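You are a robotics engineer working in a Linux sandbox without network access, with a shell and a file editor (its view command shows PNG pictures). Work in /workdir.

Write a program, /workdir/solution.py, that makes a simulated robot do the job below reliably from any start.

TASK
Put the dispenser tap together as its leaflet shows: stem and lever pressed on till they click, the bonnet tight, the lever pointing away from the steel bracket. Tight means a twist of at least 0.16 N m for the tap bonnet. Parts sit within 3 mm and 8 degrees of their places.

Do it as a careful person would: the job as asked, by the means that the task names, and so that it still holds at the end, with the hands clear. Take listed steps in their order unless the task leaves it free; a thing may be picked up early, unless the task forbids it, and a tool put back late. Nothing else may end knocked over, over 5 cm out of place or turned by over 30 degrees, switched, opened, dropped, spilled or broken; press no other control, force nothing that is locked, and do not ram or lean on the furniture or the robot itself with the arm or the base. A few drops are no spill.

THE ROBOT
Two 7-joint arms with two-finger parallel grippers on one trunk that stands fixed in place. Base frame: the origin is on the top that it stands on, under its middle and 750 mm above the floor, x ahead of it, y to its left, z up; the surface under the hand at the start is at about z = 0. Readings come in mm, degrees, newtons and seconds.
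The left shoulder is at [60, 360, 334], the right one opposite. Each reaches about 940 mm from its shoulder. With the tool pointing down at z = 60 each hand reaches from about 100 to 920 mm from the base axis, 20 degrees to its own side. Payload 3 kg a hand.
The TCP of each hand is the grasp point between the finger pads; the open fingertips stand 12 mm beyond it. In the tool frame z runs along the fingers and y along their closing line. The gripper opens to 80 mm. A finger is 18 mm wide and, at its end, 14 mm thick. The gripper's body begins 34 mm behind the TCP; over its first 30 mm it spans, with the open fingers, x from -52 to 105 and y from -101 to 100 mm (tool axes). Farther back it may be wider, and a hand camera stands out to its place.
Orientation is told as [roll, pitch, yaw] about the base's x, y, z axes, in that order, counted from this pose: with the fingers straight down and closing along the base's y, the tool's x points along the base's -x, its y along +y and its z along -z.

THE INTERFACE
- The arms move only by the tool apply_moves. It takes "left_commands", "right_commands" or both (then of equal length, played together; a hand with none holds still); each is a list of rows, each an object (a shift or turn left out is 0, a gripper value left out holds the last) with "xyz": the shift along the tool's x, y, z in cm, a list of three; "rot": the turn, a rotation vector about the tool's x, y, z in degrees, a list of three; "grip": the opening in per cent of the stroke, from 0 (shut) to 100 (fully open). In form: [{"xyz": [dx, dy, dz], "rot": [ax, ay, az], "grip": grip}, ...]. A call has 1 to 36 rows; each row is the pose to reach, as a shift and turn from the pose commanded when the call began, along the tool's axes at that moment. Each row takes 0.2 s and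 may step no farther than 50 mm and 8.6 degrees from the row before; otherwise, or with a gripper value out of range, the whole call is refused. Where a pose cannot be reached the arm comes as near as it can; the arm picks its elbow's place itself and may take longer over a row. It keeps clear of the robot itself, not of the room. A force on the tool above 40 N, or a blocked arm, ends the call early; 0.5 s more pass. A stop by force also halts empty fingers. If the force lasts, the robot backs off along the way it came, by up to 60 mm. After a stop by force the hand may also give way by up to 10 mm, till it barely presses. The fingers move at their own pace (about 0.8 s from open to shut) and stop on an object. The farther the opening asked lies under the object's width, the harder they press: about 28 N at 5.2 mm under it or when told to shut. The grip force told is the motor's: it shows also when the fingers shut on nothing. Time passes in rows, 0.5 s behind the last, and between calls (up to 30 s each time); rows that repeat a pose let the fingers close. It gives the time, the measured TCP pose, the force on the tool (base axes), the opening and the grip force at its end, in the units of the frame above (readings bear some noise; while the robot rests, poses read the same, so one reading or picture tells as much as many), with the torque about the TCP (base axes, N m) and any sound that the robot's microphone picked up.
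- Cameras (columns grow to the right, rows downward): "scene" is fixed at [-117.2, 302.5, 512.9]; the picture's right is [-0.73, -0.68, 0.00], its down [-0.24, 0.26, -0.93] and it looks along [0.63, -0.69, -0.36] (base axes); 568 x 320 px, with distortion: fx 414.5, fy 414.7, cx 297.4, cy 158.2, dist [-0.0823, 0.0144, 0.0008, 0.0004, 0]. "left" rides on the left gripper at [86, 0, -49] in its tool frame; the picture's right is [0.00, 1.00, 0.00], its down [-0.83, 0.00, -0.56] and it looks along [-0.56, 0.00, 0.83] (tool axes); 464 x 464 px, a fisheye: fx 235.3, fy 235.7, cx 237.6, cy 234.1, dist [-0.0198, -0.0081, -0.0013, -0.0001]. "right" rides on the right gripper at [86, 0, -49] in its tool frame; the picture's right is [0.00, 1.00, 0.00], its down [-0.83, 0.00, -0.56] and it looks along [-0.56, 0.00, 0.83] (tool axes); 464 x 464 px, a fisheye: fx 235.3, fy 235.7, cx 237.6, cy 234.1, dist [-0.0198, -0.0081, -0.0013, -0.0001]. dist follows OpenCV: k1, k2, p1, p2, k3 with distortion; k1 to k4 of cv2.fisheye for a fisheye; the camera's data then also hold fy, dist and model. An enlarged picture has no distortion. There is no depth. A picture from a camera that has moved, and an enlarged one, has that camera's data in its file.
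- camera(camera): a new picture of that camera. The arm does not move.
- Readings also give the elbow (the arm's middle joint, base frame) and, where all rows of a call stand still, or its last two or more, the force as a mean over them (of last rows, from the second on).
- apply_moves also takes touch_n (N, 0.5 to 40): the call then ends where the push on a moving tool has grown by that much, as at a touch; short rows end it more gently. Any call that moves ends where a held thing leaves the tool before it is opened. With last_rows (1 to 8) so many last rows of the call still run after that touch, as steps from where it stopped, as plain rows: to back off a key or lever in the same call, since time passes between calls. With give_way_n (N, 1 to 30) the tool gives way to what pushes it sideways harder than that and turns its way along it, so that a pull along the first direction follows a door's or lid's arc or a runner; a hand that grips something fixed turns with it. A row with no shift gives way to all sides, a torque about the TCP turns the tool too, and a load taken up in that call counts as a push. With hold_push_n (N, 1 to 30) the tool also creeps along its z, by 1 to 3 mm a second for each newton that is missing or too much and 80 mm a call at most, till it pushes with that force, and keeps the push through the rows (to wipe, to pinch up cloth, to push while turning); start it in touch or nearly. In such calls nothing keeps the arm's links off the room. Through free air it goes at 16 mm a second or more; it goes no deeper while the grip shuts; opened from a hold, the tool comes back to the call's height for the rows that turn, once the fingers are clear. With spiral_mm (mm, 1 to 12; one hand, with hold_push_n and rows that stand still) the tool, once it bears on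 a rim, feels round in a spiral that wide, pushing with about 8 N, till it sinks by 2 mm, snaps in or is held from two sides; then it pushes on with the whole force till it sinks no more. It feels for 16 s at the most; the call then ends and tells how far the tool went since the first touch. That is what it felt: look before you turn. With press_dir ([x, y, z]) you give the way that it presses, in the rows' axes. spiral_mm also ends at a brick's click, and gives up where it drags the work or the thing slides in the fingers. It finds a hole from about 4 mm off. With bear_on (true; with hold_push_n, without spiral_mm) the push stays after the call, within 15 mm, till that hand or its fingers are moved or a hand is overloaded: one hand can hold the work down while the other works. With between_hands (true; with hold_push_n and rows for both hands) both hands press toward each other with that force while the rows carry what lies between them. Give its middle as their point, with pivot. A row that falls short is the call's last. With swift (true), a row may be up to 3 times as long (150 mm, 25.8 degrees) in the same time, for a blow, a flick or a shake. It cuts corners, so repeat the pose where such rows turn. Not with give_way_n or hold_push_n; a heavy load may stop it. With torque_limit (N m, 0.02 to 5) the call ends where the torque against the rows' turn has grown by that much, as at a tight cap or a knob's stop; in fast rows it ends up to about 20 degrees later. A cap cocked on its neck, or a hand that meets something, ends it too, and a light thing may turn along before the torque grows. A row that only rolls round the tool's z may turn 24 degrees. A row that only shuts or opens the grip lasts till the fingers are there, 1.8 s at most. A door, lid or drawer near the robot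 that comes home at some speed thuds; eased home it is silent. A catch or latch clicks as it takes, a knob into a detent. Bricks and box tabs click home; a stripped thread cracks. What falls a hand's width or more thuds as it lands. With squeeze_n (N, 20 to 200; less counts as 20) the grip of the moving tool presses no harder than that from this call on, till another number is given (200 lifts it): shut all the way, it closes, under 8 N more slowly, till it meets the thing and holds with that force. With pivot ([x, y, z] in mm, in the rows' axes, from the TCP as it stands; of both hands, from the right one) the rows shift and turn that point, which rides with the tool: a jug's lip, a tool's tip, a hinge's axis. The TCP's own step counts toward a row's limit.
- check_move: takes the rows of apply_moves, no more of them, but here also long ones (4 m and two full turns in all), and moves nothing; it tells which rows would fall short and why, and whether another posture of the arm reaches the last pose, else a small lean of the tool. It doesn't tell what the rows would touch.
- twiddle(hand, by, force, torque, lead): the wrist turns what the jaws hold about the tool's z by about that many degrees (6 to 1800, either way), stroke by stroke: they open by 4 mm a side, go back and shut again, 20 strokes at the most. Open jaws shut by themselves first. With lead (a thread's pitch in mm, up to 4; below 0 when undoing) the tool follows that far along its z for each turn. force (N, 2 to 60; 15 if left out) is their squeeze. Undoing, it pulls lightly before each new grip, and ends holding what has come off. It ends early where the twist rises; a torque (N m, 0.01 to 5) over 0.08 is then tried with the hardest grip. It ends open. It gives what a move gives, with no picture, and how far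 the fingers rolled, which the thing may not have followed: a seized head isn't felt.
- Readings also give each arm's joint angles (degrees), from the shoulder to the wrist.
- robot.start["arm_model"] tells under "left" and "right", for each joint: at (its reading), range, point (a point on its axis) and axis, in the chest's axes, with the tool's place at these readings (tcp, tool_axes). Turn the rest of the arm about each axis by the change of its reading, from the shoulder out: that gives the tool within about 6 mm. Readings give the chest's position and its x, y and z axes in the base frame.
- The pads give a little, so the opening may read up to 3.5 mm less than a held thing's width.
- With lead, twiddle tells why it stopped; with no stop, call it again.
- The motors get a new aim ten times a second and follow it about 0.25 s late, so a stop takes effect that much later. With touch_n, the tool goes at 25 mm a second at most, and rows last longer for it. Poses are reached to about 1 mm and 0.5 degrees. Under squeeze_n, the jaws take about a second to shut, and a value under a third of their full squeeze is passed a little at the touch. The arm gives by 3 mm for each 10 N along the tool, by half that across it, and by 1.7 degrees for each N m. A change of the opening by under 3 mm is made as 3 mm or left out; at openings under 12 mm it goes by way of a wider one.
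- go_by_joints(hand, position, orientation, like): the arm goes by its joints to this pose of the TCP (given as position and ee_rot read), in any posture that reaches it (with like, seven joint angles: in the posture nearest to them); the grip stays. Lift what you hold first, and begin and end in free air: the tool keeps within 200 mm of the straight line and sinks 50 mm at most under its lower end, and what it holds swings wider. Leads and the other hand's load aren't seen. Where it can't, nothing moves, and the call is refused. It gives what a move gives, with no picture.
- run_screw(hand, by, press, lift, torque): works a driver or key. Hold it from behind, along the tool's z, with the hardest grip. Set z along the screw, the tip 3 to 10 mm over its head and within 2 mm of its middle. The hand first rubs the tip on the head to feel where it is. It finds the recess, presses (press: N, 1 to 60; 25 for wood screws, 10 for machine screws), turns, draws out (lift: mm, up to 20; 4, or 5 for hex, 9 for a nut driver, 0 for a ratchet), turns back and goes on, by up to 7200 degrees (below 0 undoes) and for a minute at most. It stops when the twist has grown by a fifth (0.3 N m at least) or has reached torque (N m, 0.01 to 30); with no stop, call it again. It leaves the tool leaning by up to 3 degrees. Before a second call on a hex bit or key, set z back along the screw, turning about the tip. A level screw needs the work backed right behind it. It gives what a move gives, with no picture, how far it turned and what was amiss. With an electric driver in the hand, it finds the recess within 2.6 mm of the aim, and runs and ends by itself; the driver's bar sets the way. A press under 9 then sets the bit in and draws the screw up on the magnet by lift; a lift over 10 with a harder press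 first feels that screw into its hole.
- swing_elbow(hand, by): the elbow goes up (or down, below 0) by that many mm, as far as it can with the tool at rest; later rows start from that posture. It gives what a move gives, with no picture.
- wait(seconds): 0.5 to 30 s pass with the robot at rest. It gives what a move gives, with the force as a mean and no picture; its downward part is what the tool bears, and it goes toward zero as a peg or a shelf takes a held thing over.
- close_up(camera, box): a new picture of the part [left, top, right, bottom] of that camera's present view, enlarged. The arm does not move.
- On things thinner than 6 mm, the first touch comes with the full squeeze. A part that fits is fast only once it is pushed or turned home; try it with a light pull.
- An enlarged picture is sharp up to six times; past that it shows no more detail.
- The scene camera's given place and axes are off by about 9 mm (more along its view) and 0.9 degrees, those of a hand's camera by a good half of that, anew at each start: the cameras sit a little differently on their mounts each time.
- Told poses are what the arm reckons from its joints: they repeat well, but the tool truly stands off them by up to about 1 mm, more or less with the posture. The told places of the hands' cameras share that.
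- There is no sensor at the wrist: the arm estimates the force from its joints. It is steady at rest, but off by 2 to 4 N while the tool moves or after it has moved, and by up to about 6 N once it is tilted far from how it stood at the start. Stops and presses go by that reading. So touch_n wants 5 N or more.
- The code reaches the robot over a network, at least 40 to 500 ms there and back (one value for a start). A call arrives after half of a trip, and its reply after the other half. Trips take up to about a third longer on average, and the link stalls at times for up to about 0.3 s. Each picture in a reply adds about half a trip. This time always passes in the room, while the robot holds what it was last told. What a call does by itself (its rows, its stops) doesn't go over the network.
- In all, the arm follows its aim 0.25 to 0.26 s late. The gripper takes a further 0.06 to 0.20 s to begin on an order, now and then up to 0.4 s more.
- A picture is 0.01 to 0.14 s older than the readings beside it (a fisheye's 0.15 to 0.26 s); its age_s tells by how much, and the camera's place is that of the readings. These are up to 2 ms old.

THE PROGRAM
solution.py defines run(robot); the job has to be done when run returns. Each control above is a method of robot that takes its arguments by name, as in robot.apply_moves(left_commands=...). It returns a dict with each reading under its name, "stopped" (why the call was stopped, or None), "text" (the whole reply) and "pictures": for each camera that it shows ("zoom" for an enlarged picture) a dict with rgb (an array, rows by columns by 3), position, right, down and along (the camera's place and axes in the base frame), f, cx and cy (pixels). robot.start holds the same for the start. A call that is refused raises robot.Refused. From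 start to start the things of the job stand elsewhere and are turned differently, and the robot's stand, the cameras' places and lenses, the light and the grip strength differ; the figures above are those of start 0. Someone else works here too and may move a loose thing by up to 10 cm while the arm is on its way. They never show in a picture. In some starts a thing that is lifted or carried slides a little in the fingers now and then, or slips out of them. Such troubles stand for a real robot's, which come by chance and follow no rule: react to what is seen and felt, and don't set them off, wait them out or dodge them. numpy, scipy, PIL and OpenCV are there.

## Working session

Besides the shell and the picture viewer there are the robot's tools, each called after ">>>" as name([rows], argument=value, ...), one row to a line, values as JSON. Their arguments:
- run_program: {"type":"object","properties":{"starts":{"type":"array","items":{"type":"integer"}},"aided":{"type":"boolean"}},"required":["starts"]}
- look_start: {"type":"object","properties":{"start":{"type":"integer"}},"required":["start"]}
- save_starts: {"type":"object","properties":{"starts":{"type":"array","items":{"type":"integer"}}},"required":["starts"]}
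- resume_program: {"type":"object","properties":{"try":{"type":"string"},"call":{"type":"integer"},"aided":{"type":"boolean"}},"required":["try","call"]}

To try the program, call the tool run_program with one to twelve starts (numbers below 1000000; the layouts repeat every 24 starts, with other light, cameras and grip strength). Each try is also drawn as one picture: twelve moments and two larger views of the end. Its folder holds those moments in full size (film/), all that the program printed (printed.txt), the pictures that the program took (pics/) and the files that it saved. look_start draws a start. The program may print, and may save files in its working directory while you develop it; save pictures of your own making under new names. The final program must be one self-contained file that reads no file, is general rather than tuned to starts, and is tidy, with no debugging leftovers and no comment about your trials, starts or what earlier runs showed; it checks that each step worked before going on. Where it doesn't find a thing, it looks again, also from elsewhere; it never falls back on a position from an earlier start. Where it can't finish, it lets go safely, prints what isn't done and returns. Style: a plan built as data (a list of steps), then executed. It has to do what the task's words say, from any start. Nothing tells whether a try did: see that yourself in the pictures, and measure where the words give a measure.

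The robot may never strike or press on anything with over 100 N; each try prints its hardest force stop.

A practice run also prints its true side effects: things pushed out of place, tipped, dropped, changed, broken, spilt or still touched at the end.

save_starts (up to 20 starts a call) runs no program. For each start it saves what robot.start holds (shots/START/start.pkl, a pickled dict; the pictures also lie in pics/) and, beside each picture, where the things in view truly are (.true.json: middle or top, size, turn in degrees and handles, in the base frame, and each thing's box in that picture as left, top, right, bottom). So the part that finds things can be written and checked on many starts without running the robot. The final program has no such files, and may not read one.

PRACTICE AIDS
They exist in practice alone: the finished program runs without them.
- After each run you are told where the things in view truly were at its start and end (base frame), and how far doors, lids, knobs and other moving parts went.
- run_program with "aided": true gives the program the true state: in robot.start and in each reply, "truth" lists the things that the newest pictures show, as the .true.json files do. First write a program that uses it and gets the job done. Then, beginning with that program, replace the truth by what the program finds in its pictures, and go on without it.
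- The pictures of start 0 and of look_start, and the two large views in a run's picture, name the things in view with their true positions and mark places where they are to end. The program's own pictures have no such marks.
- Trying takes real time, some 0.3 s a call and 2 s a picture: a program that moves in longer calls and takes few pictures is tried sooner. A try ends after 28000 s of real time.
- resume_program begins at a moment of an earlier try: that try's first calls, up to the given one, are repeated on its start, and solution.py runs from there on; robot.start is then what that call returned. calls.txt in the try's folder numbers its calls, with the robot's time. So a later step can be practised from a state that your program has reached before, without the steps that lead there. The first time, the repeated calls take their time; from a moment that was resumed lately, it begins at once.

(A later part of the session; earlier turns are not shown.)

```bash
cd /workdir; ls; wc -l src/*.py; cat mk.sh; cat src/a_core.py src/b_models.py
```

```text
__pycache__
ba.py
ba2.py
dbg.py
dev.py
ex1.py
ex2.py
ex3.py
ex4.py
ex5.py
ex6.py
exlib.py
geo.py
lib0.py
mk.sh
mont.py
ov.py
padfit.py
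padfit2.py
pics
runs
shapefit.py
shots
solution.py
src
start0
t1.py
t2.py
t3.py
t4.py
t5.py
t6.py
tab.py
v
  177 src/a_core.py
  113 src/b_models.py
  185 src/c_vision.py
   86 src/d_kinematics.py
   83 src/e_collision.py
   54 src/g_arm.py
   69 src/h_eye.py
  340 src/i_survey.py
  156 src/j_plan.py
  123 src/k_hand.py
 1386 total
#!/bin/bash
# mk.sh [extra files]: builds solution.py
cd /workdir; cat src/[a-z]_*.py "$@" > solution.py; python3 -m py_compile solution.py
"""Assembles the dispenser tap: seal cup, stem, spring, bonnet, lever.

Lengths are mm, angles degrees, poses 4x4 matrices in the robot's base frame.
"""
import itertools

import cv2
import numpy as np
from scipy import ndimage
from scipy.spatial import ConvexHull
from scipy.spatial.transform import Rotation

X, Y, Z = np.eye(3)


class Failed(Exception):
    """A step did not work out."""


# ---------------------------------------------------------------- geometry

def unit(v):
    v = np.asarray(v, float)
    return v / np.maximum(np.linalg.norm(v, axis=-1, keepdims=True), 1e-12)


def turn(vector):
    return Rotation.from_rotvec(np.asarray(vector, float), degrees=True).as_matrix()


def turn_of(matrix):
    return Rotation.from_matrix(matrix).as_rotvec(degrees=True)


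def pose(place=(0, 0, 0), axes=np.eye(3)):
    out = np.eye(4)
    out[:3, :3], out[:3, 3] = axes, place
    return out


def inverse(frame):
    return pose(-frame[:3, :3].T @ frame[:3, 3], frame[:3, :3].T)


def carry(frame, points):
    return np.asarray(points, float) @ frame[:3, :3].T + frame[:3, 3]


def carry_each(frames, points):
    return points @ frames[:, :3, :3].transpose(0, 2, 1) + frames[:, None, :3, 3]


def shifted(frame, by):
    return pose(frame[:3, 3] + by, frame[:3, :3])


def nudged(frame, step):
    """The pose shifted by step[:3] and turned by step[3:] about its own origin (outer axes)."""
    return pose(frame[:3, 3] + step[:3], turn(step[3:]) @ frame[:3, :3])


def pivoted(frame, point, axes):
    """The pose turned about a point."""
    return pose(point, axes) @ shifted(frame, -np.asarray(point))


def spun(frame, degrees):
    """The pose turned about its own z."""
    return frame @ pose(axes=turn(degrees * Z))


def difference(start, goal):
    """The step by which one pose is nudged into the other."""
    return np.r_[goal[:3, 3] - start[:3, 3], turn_of(goal[:3, :3] @ start[:3, :3].T)]


def angle(a, b):
    return float(np.degrees(np.arccos(np.clip(unit(a) @ unit(b), -1, 1))))


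def swing(a, b):
    """The smallest turn that takes direction a to direction b."""
    axis = np.cross(a, b)
    if np.linalg.norm(axis) < 1e-9:
        axis = np.cross(a, X if abs(unit(a)[0]) < 0.9 else Y)
    return turn(unit(axis) * angle(a, b))


def heading(yaw):
    return np.array([np.cos(np.radians(yaw)), np.sin(np.radians(yaw)), 0.0])


def yaw_of(v):
    return float(np.degrees(np.arctan2(v[1], v[0])))


def wrap(degrees):
    return (degrees + 180) % 360 - 180


def box(xs, ys, zs):
    return np.array(list(itertools.product(xs, ys, zs)), float)


def lathe(*profile, sides=40):
    """Points of a round body about z, from (radius, height) pairs."""
    a = np.arange(sides) * 2 * np.pi / sides
    return np.vstack([np.c_[r * np.cos(a), r * np.sin(a), np.full(sides, z)] for r, z in profile])


def skin(spacing, *clouds):
    """Points spread over the faces of convex solids."""
    points = []
    for cloud in clouds:
        for a, b, c in cloud[ConvexHull(cloud).simplices]:
            count = int(3 * max(np.linalg.norm(e) for e in (b - a, c - b, a - c)) / spacing) + 1
            u, v = np.array([(i, j) for i in range(count + 1) for j in range(count + 1 - i)]).T / count
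            points.append(a + np.outer(u, b - a) + np.outer(v, c - a))
    corners = np.vstack(clouds)
    points = np.vstack(points)
    return np.vstack([corners, points[np.unique((points / spacing).round(), axis=0, return_index=True)[1]]])


class Shape:
    """A union of convex solids, each given by points, with samples along its edges."""

    def __init__(self, *clouds, spacing=None):
        self.clouds = [np.asarray(c, float) for c in clouds]
        self.points = np.vstack(self.clouds)
        hulls = [ConvexHull(c) for c in self.clouds]
        self.planes = [np.unique(h.equations.round(4) + 0.0, axis=0) for h in hulls]
        if spacing:
            self._sample_edges(hulls, spacing)

    def _sample_edges(self, hulls, spacing):
        rows = []
        for index, hull in enumerate(hulls):
            for face, neighbours in enumerate(hull.neighbors):
                for k, other in enumerate(neighbours):
                    n1, n2 = hull.equations[face, :3], hull.equations[other, :3]
                    if other < face or n1 @ n2 > 0.99999:
                        continue
                    a, b = hull.points[np.delete(hull.simplices[face], k)]
                    length = np.linalg.norm(b - a)
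                    count = int(np.ceil(length / spacing))
                    rows += [[*(a + (b - a) * (i + 0.5) / count), *((b - a) / length), *n1, *n2,
                              length / count, index] for i in range(count)]
        rows = np.array(rows)
        self.at, self.along, self.n1, self.n2 = (rows[:, i:i + 3] for i in (0, 3, 6, 9))
        self.length, self.owner = rows[:, 12], rows[:, 13]
        self.sharp = (self.n1 * self.n2).sum(1) < 0.88

    def distance(self, points):
        """A lower bound on each point's distance from the shape; below zero inside."""
        return np.min([(points @ p[:, :3].T + p[:, 3]).max(-1) for p in self.planes], axis=0)

    def hides(self, eye, points, owner=None):
        """Which of the points cannot be seen from the eye."""
        hidden = np.zeros(len(points), bool)
        for index, p in enumerate(self.planes):
            start = p[:, :3] @ eye + p[:, 3] + 0.02
            slope = (points - eye) @ p[:, :3].T
            t = -start / np.where(abs(slope) < 1e-9, 1e-9, slope)
            enter = np.where(slope < 0, t, 0).max(1)
            leave = np.where(slope >= 0, t, 1).min(1)
            cut = enter < np.minimum(leave, 1)
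            hidden |= cut if owner is None else cut & (owner != index)
        return hidden

    def seen(self, view, frame):
        """Points, directions and lengths of the edges that the view should show of it at that pose."""
        eye = carry(inverse(frame), view.eye)
        front1, front2 = ((normals * (eye - self.at)).sum(1) > 0 for normals in (self.n1, self.n2))
        shown = np.flatnonzero((front1 != front2) | (self.sharp & front1))
        shown = shown[~self.hides(eye, self.at[shown], self.owner[shown])]
        shown = shown[view.shows(carry(frame, self.at[shown]))]
        return self.at[shown], self.along[shown], self.length[shown]


# ---------------------------------------------------------------- the things of the job

def ring(radius, height, outward=1):
    """A hole's rim, drawn as a thin disc that stands just proud of the face around it."""
    return lathe((radius, height - 0.1 * outward), (radius, height + 0.05 * outward))


def paddle():
    a = np.radians(np.arange(0, 91, 15))
    outline = np.vstack([np.c_[34 + 5.9 * np.cos(a), s * (5 + 5.9 * np.sin(a))] for s in (1, -1)] + [(6, 7), (6, -7)])
    return np.array([(x, y, z) for x, y in outline for z in (13, 17.05)])


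def along_x(points, height):
    return points[:, ::-1] + Z * height


RIM = 70.6
# The tap's frame: origin on the table under the bore, x toward the bracket's upright.
TAP = Shape(lathe((8, 37.3), (14, 43), (14, RIM)), ring(11.9, RIM), lathe((5.4, 17.6), (6.4, 37.4), sides=24),
            box((42.1, 44.9), (-29.8, 29.8), (0, 66)), box((-24.8, 44.9), (-29.8, 29.8), (0, 2.4)),
            box((-11.7, 11.7), (-51.7, 51.7), (0, 2.39)), along_x(lathe((8, 5), (8, 42.1), sides=24), 50),
            along_x(lathe((13.9, 37), (13.9, 42.1)), 50), *[lathe((5, 2.4), (5, 3.3), sides=20) + y * Y for y in (-42, 42)],
            spacing=1.5)
TAP_BULK = (lathe((8, 17), (14, 43), (14, RIM), sides=16), box((42, 45), (-30, 30), (0, 66)),
            box((0, 42), (-8, 8), (42, 58)), box((37, 64), (-14, 14), (36, 64)), box((-25, 45), (-30, 30), (0, 2.5)),
            box((-12, 12), (-52, 52), (0, 2.5)), *[lathe((6, 0), (6, 5), sides=8) + y * Y for y in (-42, 42)])
BOARD_TOP = 14.0
PEGS = [lathe((4, BOARD_TOP), (4, 26), sides=16) + (x, y, 0) for x, y in ((51.4, -40), (32.5, -13.2), (50.8, 31.3))]
BOARD = Shape(box((-82.5, 82.5), (-60, 60), (0, BOARD_TOP)), ring(10.3, BOARD_TOP) + (-54.9, 29.9, 0),
              ring(3.7, BOARD_TOP) + (0.3, 29.9, 0), *PEGS, spacing=2.5)
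# The leaflet's frame: origin in the middle of its front foot, x toward its back.
LEAFLET = Shape(np.vstack([box([0], (-210, 210), [0]), box([96], (-210, 210), [265]), box([192], (-210, 210), [0])]), spacing=6)
LEAFLET_BULK = np.vstack([box((0, 192), (-210, 210), [0]), box((94, 98), (-210, 210), [265])])


class Grip:
    """A way to hold a part: the tool's pose in the part's frame, the width held and a cost.

    give: how far short of that pose the fingers may stay. twists: how far askew they may close.
    """

    def __init__(self, point, tool, width, cost, give=3, twists=(0,)):
        self.point, self.tool = np.array(point, float), tool
        self.width, self.cost, self.give, self.twists = width, cost, give, twists

    def like(self, tool):
        """The same grip as it has truly come about."""
        return Grip(self.point, tool, self.width, self.cost)


def grip_at(point, closing, pitch, depth, *rest, **options):
    """A grip on a point that lies depth beyond the TCP, with the fingers pitched about their closing line."""
    fingers = turn(pitch * closing) @ (-Z if abs(closing[2]) < 0.5 else X)
    return Grip(point, pose(point - depth * fingers, np.c_[np.cross(closing, fingers), closing, fingers]), *rest, **options)


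class Part:
    """A loose part. Its frame's z is its axis, pointing up when it sits in the tap.

    seat: the height of its origin in the tap. fall: how far above that it may be let go.
    rests: which way is up, in its own frame, as it lies on a table; handiest first.
    """

    def __init__(self, name, solids, marks, seat, fall, rests, grips, sure, round_=True, squeeze=None):
        self.name, self.seat, self.fall, self.grips, self.sure = name, seat, fall, grips, sure
        self.rests, self.round, self.squeeze = [unit(up) for up in rests], round_, squeeze
        self.shape = Shape(*solids, *marks, spacing=0.8)
        self.bulk = [cloud if len(cloud) % 40 else cloud[::2] for cloud in solids]
        self.skin = skin(2, *self.bulk)
        self.middle = (self.shape.points.min(0) + self.shape.points.max(0)) / 2
        self.radius = np.linalg.norm(self.shape.points - self.middle, axis=1).max()

    def lying(self, axes, place):
        """Its pose with those axes, its middle over the place and its lowest point level with it."""
        x, y, _ = place - axes @ self.middle
        return pose((x, y, place[2] - (self.shape.points @ axes[2]).min()), axes)

    def resting(self, up, yaw, place):
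        return self.lying(turn(yaw * Z) @ swing(up, Z), place)


def leaning(degrees):
    return turn(-degrees * Y) @ Z


PITCHES = range(-165, 181, 15)
ASKEW = (0, -10, 10, -20, 20, -30, 30, -40, 40)


def round_grips(height, depth, width):
    return [grip_at(height * Z, Y, pitch, depth, width, abs(pitch) / 10) for pitch in PITCHES]


CUP = Part("seal cup", [lathe((5.8, 0), (9.9, 5.8), (9.9, 20))], [ring(4.8, 20)], seat=46, fall=19, sure=0.65,
           rests=[Z, X, -Z], grips=round_grips(15, 7, 19.8), squeeze=3.5)
STEM = Part("stem", [lathe((2.3, 0), (3.4, 1.2), (3.4, 9.3), sides=24), lathe((7.4, 8.85), (7.4, 10.85)),
                     lathe((3.4, 10.4), (3.4, 38.2), (2.8, 38.9), sides=24)], [], seat=57.2, fall=0, sure=0.52,
            rests=[leaning(98.2)],
            grips=[grip_at(27 * Z, Y, pitch, 7.5, 6.8, abs(pitch - 85) / 8, twists=ASKEW)
                   for pitch in (-135, -120, -98, -85, -70, 65, 70, 75, 80, 85, 90, 98, 115, 130, 145)]
            + [grip_at(19.5 * Z, side * Z, pitch, 7, 38.9, 6, twists=ASKEW[:5]) for side in (1, -1) for pitch in (-30, -15, 0, 15, 30)])
SPRING = Part("spring", [lathe((7, 0), (7, 12))], [ring(5.7, 12), ring(5.7, 0, -1)], seat=68, fall=9, sure=0.45,
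              rests=[Z, X], grips=round_grips(7.5, 7, 14))
BONNET = Part("bonnet", [lathe((18, 0), (18, 13.1), (11.5, 20.8))], [ring(3.9, 20.8), ring(14.3, 0, -1)], seat=68, fall=3,
              sure=0.6, rests=[Z, X, -Z], grips=round_grips(8, 5, 36))
LEVER = Part("lever", [lathe((8.95, 0), (8.95, 17.1), (8, 18.1)), paddle()], [ring(4, 0, -1)], seat=86, fall=0, sure=0.6,
             rests=[leaning(22), Y, -Y, -Z], round_=False,
             grips=[grip_at(10 * Z, side * Y, pitch, 6, 17.9, abs(pitch) / 10, twists=ASKEW) for side in (1, -1) for pitch in PITCHES]
             + [grip_at((15.5, 0, 13), side * X, pitch, 4, 49, 9, twists=ASKEW[:5]) for side in (1, -1) for pitch in PITCHES])
PARTS = (CUP, STEM, SPRING, BONNET, LEVER)
```

```bash
cd /workdir; cat src/c_vision.py src/d_kinematics.py src/e_collision.py
```

```text
# ---------------------------------------------------------------- fitting shapes to pictures

# The hand camera's nominal pose in the tool's frame: x right, y down, z along the view.
MOUNT = pose((86, 0, -49), Rotation.from_matrix([[0, -0.82645, -0.563], [1, 0, 0], [0, -0.563, 0.82645]]).as_matrix())


class View:
    """A picture of the hand's camera, with the pose of the tool and the opening of its fingers."""

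    def __init__(self, picture, tool, opening, mount):
        self.picture, self.rgb, self.tool, self.opening = picture, picture["rgb"], tool, opening
        self.f, self.centre = picture["f"], np.array([picture["cx"], picture["cy"]])
        self.fisheye = picture["dist"] if picture.get("model") == "fisheye" else None
        self.blockers = [(hand_shape(opening), tool)]
        self.set_mount(mount)
        smooth = cv2.GaussianBlur(self.rgb.astype(np.float32), (0, 0), 1.2)
        self.slopes = [cv2.Sobel(smooth, cv2.CV_32F, *d) / 8 for d in ((1, 0), (0, 1))]
        lit = smooth.max(2) > 3
        self.grain = max(float(np.percentile(np.linalg.norm(self.slopes[0], axis=2)[lit], 40)), 0.15)

    def set_mount(self, mount):
        self.camera = self.tool @ mount
        self.eye = self.camera[:3, 3]

    def project(self, points):
        v = (np.asarray(points, float) - self.eye) @ self.camera[:3, :3]
        if self.fisheye is None:
            return self.centre + self.f * v[..., :2] / np.maximum(v[..., 2:], 1e-3)
        t = np.arctan2(np.linalg.norm(v[..., :2], axis=-1, keepdims=True), v[..., 2:])
        t = t * (1 + sum(k * t ** (2 * i + 2) for i, k in enumerate(self.fisheye)))
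        return self.centre + self.f * t * unit(v[..., :2])

    def frames(self, points, border=4):
        pixels = self.project(points)
        inside = ((pixels > border) & (pixels < np.array(self.rgb.shape[1::-1]) - 1 - border)).all(-1)
        return inside & ((points - self.eye) @ self.camera[:3, 2] > 0.48 * np.linalg.norm(points - self.eye, axis=-1))

    def shows(self, points):
        shown = self.frames(points)
        for shape, frame in self.blockers:
            back = inverse(frame)
            shown[shown] = ~shape.hides(carry(back, self.eye), carry(back, points[shown]))
        return shown

    def scale(self, point):
        """Pixels to the millimetre at that point."""
        return self.f / np.linalg.norm(point - self.eye)

    def trace(self, points, along):
        """Pixels and unit normals of edges that pass through the points."""
        pixels = self.project(points)
        step = (self.project(points + 0.1 * along) - pixels) * 10
        return pixels, unit(step) @ np.array([[0.0, 1], [-1, 0]]), np.linalg.norm(step, axis=-1)

    def edge_strength(self, pixels, normals, offsets):
        """How strongly an edge shows across each normal at each offset, in units of the grain."""
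        tangents = normals @ np.array([[0.0, 1], [-1, 0]])
        line = pixels[:, None] + offsets[:, None] * normals[:, None]
        gx, gy = (sum(sample(slope, line + k * tangents[:, None]) for k in (-2.5, 0, 2.5)) / 3
                  for slope in self.slopes)
        across, lengthwise = (np.linalg.norm(gx * d[:, :1, None] + gy * d[:, 1:, None], axis=-1)
                              for d in (normals, tangents))
        return np.maximum(across - lengthwise, 0) / self.grain

    def nearest_edges(self, pixels, normals, reach):
        """The offset of the likeliest edge along each normal, and how clear it is (0 to 1)."""
        offsets = np.arange(-np.ceil(reach) - 1, np.ceil(reach) + 1.5)
        strength = self.edge_strength(pixels, normals, offsets)
        before, here, after = strength[:, :-2], strength[:, 1:-1], strength[:, 2:]
        clear = clearness(here) * (here >= np.maximum(before, after))
        rank = clear * here ** 0.25 * np.exp(-0.5 * (offsets[1:-1] / reach) ** 2)
        best = np.arange(len(pixels)), rank.argmax(1)
        bend = np.maximum(2 * here[best] - before[best] - after[best], 1e-6)
        between = np.clip((after[best] - before[best]) / (2 * bend), -0.5, 0.5)
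        return offsets[1:-1][best[1]] + between, clear[best]


def sample(image, pixels):
    pixels = np.ascontiguousarray(pixels, np.float32)
    return cv2.remap(image, pixels, None, cv2.INTER_LINEAR, borderMode=cv2.BORDER_REPLICATE)


def clearness(strength):
    return np.clip((strength - 0.8) / 2.2, 0, 1)


def adjust(sightings, frames, stiffness, reaches, anchors):
    """Moves poses till the edges of models lie on those in pictures; gives them and the share that fits.

    A sighting is a view, a model and a function that gives the model's pose from the poses sought.
    stiffness holds the poses to their anchors. reaches are the distances searched in turn.
    """
    def stepped(step):
        return [nudged(frame, part) for frame, part in zip(frames, step.reshape(-1, 6))]

    support, count = 0.0, 6 * len(frames)
    for reach in reaches:
        trials = [stepped(0.01 * e) for e in np.eye(count)]
        slopes, gaps, weights, widths, total, fitting = [], [], [], [], 1e-9, 0.0
        for view, model, place in sightings:
            frame = place(*frames)
            own, along, length = model.seen(view, frame)
            if len(own) < 4:
                continue
            points = carry(frame, own)
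            scale = view.scale(points.mean(0))
            pixels, normals, stretch = view.trace(points, along @ frame[:3, :3].T)
            offset, clear = view.nearest_edges(pixels, normals, max(reach * scale, 2))
            pull = ((view.project(points + 0.1 * np.eye(3)[:, None]) - pixels) * normals).sum(2).T * 10 / scale
            length = length * stretch / scale
            slopes.append(np.stack([((carry(place(*t), own) - points) * pull).sum(1) * 100 for t in trials], 1))
            gaps.append(offset / scale)
            weights.append(length * clear * min(scale, 3.5) ** 2 / 25)
            widths.append(np.full(len(points), max(0.4 * reach, 0.8 / scale)))
            total += length.sum()
            fitting += (length * clear * (abs(offset) < max(1.2, 0.3 * scale))).sum()
        support = fitting / max(total, 30 * len(sightings))
        if not slopes:
            break
        slopes, gaps, weights, widths = map(np.concatenate, (slopes, gaps, weights, widths))
        drift = np.concatenate([difference(anchor, frame) for anchor, frame in zip(anchors, frames)])
        step, damping = np.zeros(count), np.diag(np.resize([0.1] * 3 + [0.005] * 3, count))
        for _ in range(4):
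            trust = 4 * weights / (1 + ((gaps - slopes @ step) / widths) ** 2)
            step = np.linalg.solve((slopes.T * trust) @ slopes + stiffness + damping,
                                   slopes.T @ (trust * gaps) - stiffness @ drift)
        frames = stepped(step)
    return frames, support


def fit(model, views, frame, stiffness, reaches, anchor=None):
    """Fits one model's pose to the views; gives the pose and the share of its edges that fits."""
    sightings = [(view, model, lambda f: f) for view in views]
    frames, support = adjust(sightings, [frame], stiffness, reaches, [frame if anchor is None else anchor])
    return frames[0], support


def springs(*spreads):
    """Stiffness that lets a pose stray by about so many mm (three) and degrees (three)."""
    return np.diag(1 / np.square(spreads))


def edge_cells(view, size):
    """For eight directions, whether an edge shows in or next to each cell of that many pixels."""
    gx, gy = view.slopes
    directions = np.arange(8) * np.pi / 8
    slopes = [np.linalg.norm(gx * np.cos(a) + gy * np.sin(a), axis=2) for a in directions]
    width = int(size) | 1
    cells = []
    for k in range(8):
        found = clearness((slopes[k] - 1.5 * slopes[(k + 4) % 8]) / view.grain)
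        found = cv2.dilate(cv2.blur(found, (3, 3)), np.ones((width, width), np.uint8))
        found = cv2.resize(found, None, fx=1 / size, fy=1 / size, interpolation=cv2.INTER_AREA)
        cells.append(np.pad(0.5 * found + 0.5 * cv2.dilate(found, np.ones((3, 3), np.uint8)), 1))
    return np.array(cells)


def search(model, views, frames, shifts, step, keep):
    """Tries each pose at each shift against the views' edges; gives the few best poses."""
    centre = np.mean([f[:3, 3] for f in frames], axis=0) + shifts.mean(0)
    sizes = [max(step * v.scale(centre), 1.0) for v in views]
    maps = [edge_cells(v, s) for v, s in zip(views, sizes)]
    best = []
    for frame in frames:
        frame, score = shifted(frame, shifts.mean(0)), np.zeros(len(shifts))
        for view, size, cells in zip(views, sizes, maps):
            points, along, length = model.seen(view, frame)
            if len(points) < 4:
                continue
            pixels, normals, stretch = view.trace(carry(frame, points), along @ frame[:3, :3].T)
            length = np.cumsum(length * stretch) / view.scale(centre)
            some = np.searchsorted(length, (np.arange(90) + 0.5) * length[-1] / 90)
            direction = np.round(np.arctan2(normals[some, 1], normals[some, 0]) * 8 / np.pi).astype(int) % 8
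            moved = view.project(frame[:3, 3] + shifts - shifts.mean(0)) - view.project(frame[:3, 3])
            at = np.clip(((pixels[some] + moved[:, None] + 0.5) / size + 1).astype(int), 0, cells.shape[1] - 1)
            score += (cells[direction, at[..., 1], at[..., 0]].mean(1) - 0.45) * length[-1]
        best.append((score.max(), shifted(frame, shifts[score.argmax()] - shifts.mean(0))))
    return [frame for _, frame in sorted(best, key=lambda b: -b[0])[:keep]]


def grid(span, step, heights=(0,)):
    side = np.arange(-span, span + step / 2, step)
    return box(side, side, heights)


# ---------------------------------------------------------------- the right arm's kinematics

SHOULDER = np.array([60.0, -360, 334])
LINKS = np.array([SHOULDER, (0, 0, 0), (0, 0, 316), (82.5, 0, 0), (-82.5, 0, 384), (0, 0, 0), (-88, 0, 207)])
JOINT_AXES = (2, 1, 2, 1, 2, 1, 2)
JOINT_RANGE = np.array([(-164, 164), (-99, 99), (-164, 164), (6, 174), (-164, 164), (-33, 179), (-209, 119)])


def about(axis, radians):
    """A stack of turns about one coordinate axis."""
    i, j = (axis + 1) % 3, (axis + 2) % 3
    out = np.zeros(np.shape(radians) + (3, 3))
    out[..., axis, axis] = 1
    out[..., i, i] = out[..., j, j] = np.cos(radians)
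    out[..., j, i] = np.sin(radians)
    out[..., i, j] = -out[..., j, i]
    return out


def link_frames(joints):
    """The poses of the seven links for each posture; the last one is the tool's."""
    joints = np.radians(joints)
    frames = np.zeros(joints.shape + (4, 4))
    frames[..., 3, 3] = 1
    place, axes = np.zeros(3), np.eye(3)
    for i, (link, axis) in enumerate(zip(LINKS, JOINT_AXES)):
        place = place + axes @ link
        axes = axes @ about(axis, joints[..., i])
        frames[..., i, :3, :3], frames[..., i, :3, 3] = axes, place
    return frames


def tool_at(joints):
    return link_frames(joints)[..., 6, :, :]


def joint_room(joints):
    """Degrees left to the nearest joint limit."""
    return np.minimum(joints - JOINT_RANGE[:, 0], JOINT_RANGE[:, 1] - joints).min(-1)


def postures(tool, step=4):
    """Postures that put the tool at that pose, sampled along the last joint."""
    q7 = np.radians(np.arange(*JOINT_RANGE[6], step)).repeat(2)
    branch = np.resize([1, -1], len(q7))
    wrist_axes = tool[:3, :3] @ about(2, -q7)
    reach = SHOULDER - tool[:3, 3] + wrist_axes @ LINKS[6]
    upper, lower = LINKS[2] + LINKS[3], LINKS[4]
    a, b, far = np.linalg.norm(upper), np.linalg.norm(lower), np.linalg.norm(reach, axis=1)
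    with np.errstate(invalid="ignore"):
        q4 = np.radians(angle(upper, lower)) + np.arccos((far ** 2 - a * a - b * b) / (2 * a * b))
        back = -about(1, -q4) @ upper - lower
        x, y, z = np.einsum("nji,nj->in", wrist_axes, reach)
        q6 = branch * np.arccos(back[:, 2] / np.hypot(x, z)) - np.arctan2(x, z)
    q5 = np.arctan2(0, back[:, 0]) - np.arctan2(y, np.cos(q6) * x + np.sin(q6) * z)
    m = wrist_axes @ (about(1, q4) @ about(2, q5) @ about(1, q6)).transpose(0, 2, 1)
    q1, q3 = np.arctan2(m[:, 1, 2], m[:, 0, 2]), np.arctan2(m[:, 2, 1], -m[:, 2, 0])
    q2 = np.arctan2(np.hypot(m[:, 0, 2], m[:, 1, 2]), m[:, 2, 2])
    found = np.degrees(np.r_[np.c_[q1, q2, q3, q4, q5, q6, q7], np.c_[q1 + np.pi, -q2, q3 + np.pi, q4, q5, q6, q7]])
    middle = JOINT_RANGE.mean(1)
    found = wrap(found - middle) + middle
    return found[joint_room(found) > 0]


def between(start, goal, step, turn_step):
    """Poses along the straight way from one pose to another, the goal included."""
    way = difference(start, goal)
    count = int(max(np.linalg.norm(way[:3]) / step, np.linalg.norm(way[3:]) / turn_step)) + 1
    return [nudged(start, way * (i + 1) / count) for i in range(count)]


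def follow(joints, tools):
    """The postures that the arm takes, with the least joint motion, along a row of tool poses."""
    path = []
    for tool in tools:
        for _ in range(3):
            frames = link_frames(joints)
            axes = frames[np.arange(7), :3, JOINT_AXES]
            slopes = np.c_[np.cross(axes, frames[6, :3, 3] - frames[:, :3, 3]) / 300, axes].T
            gap = np.r_[(tool[:3, 3] - frames[6, :3, 3]) / 300,
                        np.radians(turn_of(tool[:3, :3] @ frames[6, :3, :3].T))]
            joints = joints + np.degrees(slopes.T @ np.linalg.solve(slopes @ slopes.T + 1e-4 * np.eye(6), gap))
        path.append(joints)


# ---------------------------------------------------------------- keeping clear

def prism(outline, ys):
    """A solid from an outline in x and z, drawn out along y."""
    return np.array([(x, y, z) for x, z in outline for y in ys], float)


FINGER = (prism([(s * x, z) for s in (-1, 1) for x, z in ((8.8, -6), (8.8, 9.5), (6.5, 12))], (0, 15)),
          np.vstack([box((-9, 9), (8, 15), [4]), box((-10.5, 10.5), (12, 27), (-24, -34))]))
PALM = (box((-20, 20), (-103, 103), (-34, -100)), box((-31, 31), (-50, 50), (-75, -113)),
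        box((-52, -20), (-18, 18), (-46, -84)),
        prism([(70, -50), (103, -49), (116, -72), (100, -90), (70, -80)], (-18, 18)),
        prism([(20, -85), (30, -105), (100, -90), (70, -65)], (-10, 10)),
        lathe((46, -110), (46, -165), sides=12), box((-30, 30), (-92, 80), (-113, -160)))
FINGER_SKIN, PALM_SKIN = skin(3.5, *FINGER), skin(12, *PALM)
TRUNK = box((-250, 70), (-35, 35), (0, 1200))
PALM_MARGIN, LINK_MARGIN = 5, 15

# Balls that cover the arm's links: link, centre in the link's frame, radius.
BALLS = np.array([(2, 0, 0, -170, 62), (2, 0, 0, -90, 62), (3, 0, -52, 0, 62), (3, 0, 52, 0, 62),
                  (4, 0, 0, -320, 62), (4, 0, 0, -245, 60), (4, 0, 55, -180, 45), (4, 0, 80, -120, 38),
                  (4, 0, 85, -60, 40), (4, 0, 78, 0, 54), (5, 0, 0, 0, 56), (5, -44, 0, 0, 54),
                  (5, -88, 0, -55, 48), (5, -88, 0, 0, 50), (5, -88, 0, 45, 48)], float)
# Rods that the hand and wrist must miss: link, two ends in the link's frame, radius, balls they may touch.
RODS = [(0, (0, 0, -334), (0, 0, -60), 75, 5), (1, (0, -70, 0), (0, 70, 0), 60, 6), (1, (0, 0, 0), (0, 0, 250), 62, 7),
        (4, (0, 0, -330), (0, 0, -230), 58, len(BALLS)), (4, (0, 50, -200), (0, 88, -40), 32, len(BALLS))]


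class Solid:
    """An obstacle, to be missed by the margin."""

    def __init__(self, clouds, frame=np.eye(4), margin=0.0):
        self.shape, self.margin = Shape(*[carry(frame, c) for c in clouds]), margin
        self.low, self.high = self.shape.points.min(0), self.shape.points.max(0)


def hand_points(opening):
    """Points on the hand in the tool's frame, and the room that each needs."""
    finger = FINGER_SKIN + Y * opening / 2
    room = np.r_[np.zeros(2 * len(finger)), np.full(len(PALM_SKIN), PALM_MARGIN)]
    return np.vstack([finger, finger * (1, -1, 1), PALM_SKIN]), room


def hand_shape(opening):
    """What of the hand can come between its camera and a thing."""
    return Shape(PALM[0], *[(cloud + Y * opening / 2) * (1, side, 1) for cloud in FINGER for side in (1, -1)])


def gap(solids, points, room=0.0, enough=40.0):
    """For each row of points, how much more than their room they keep from the solids, up to enough."""
    room = np.broadcast_to(room, points.shape[:-1])
    least = np.full(room.shape, float(enough))
    low, high = points - room[..., None], points + room[..., None]
    lowest, highest = low.min((0, 1)), high.max((0, 1))
    for solid in solids:
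        under, over = solid.low - enough - solid.margin, solid.high + enough + solid.margin
        if (highest > under).all() and (lowest < over).all():
            near = ((high > under) & (low < over)).all(2)
            least[near] = np.minimum(least[near], solid.shape.distance(points[near]) - room[near] - solid.margin)
    return least.min(1)


def hand_gap(solids, tools, opening, enough=6.0):
    points, room = hand_points(opening)
    return gap(solids, carry_each(np.array(tools), points), room, enough).min()


def links_gap(solids, path):
    """For each posture, the room that the arm's links keep from the solids and from each other."""
    frames = link_frames(path)
    holders = frames[:, BALLS[:, 0].astype(int)]
    balls = (holders[..., :3, :3] @ BALLS[:, 1:4, None])[..., 0] + holders[..., :3, 3]
    least = gap(solids, balls, BALLS[:, 4] + LINK_MARGIN)
    points = np.concatenate([balls, carry_each(frames[:, 6], np.vstack(PALM))], axis=1)
    radii = np.r_[BALLS[:, 4], np.zeros(points.shape[1] - len(BALLS))] + LINK_MARGIN
    for link, start, end, radius, first in RODS:
        a, b = carry_each(frames[:, link], np.array([start, end], float)).transpose(1, 0, 2)[:, :, None]
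        t = np.clip(((points[:, first:] - a) * (b - a)).sum(-1) / ((b - a) ** 2).sum(-1), 0, 1)
        apart = np.linalg.norm(points[:, first:] - a - t[..., None] * (b - a), axis=-1)
        least = np.minimum(least, (apart - radii[first:]).min(1) - radius)
    return least
```

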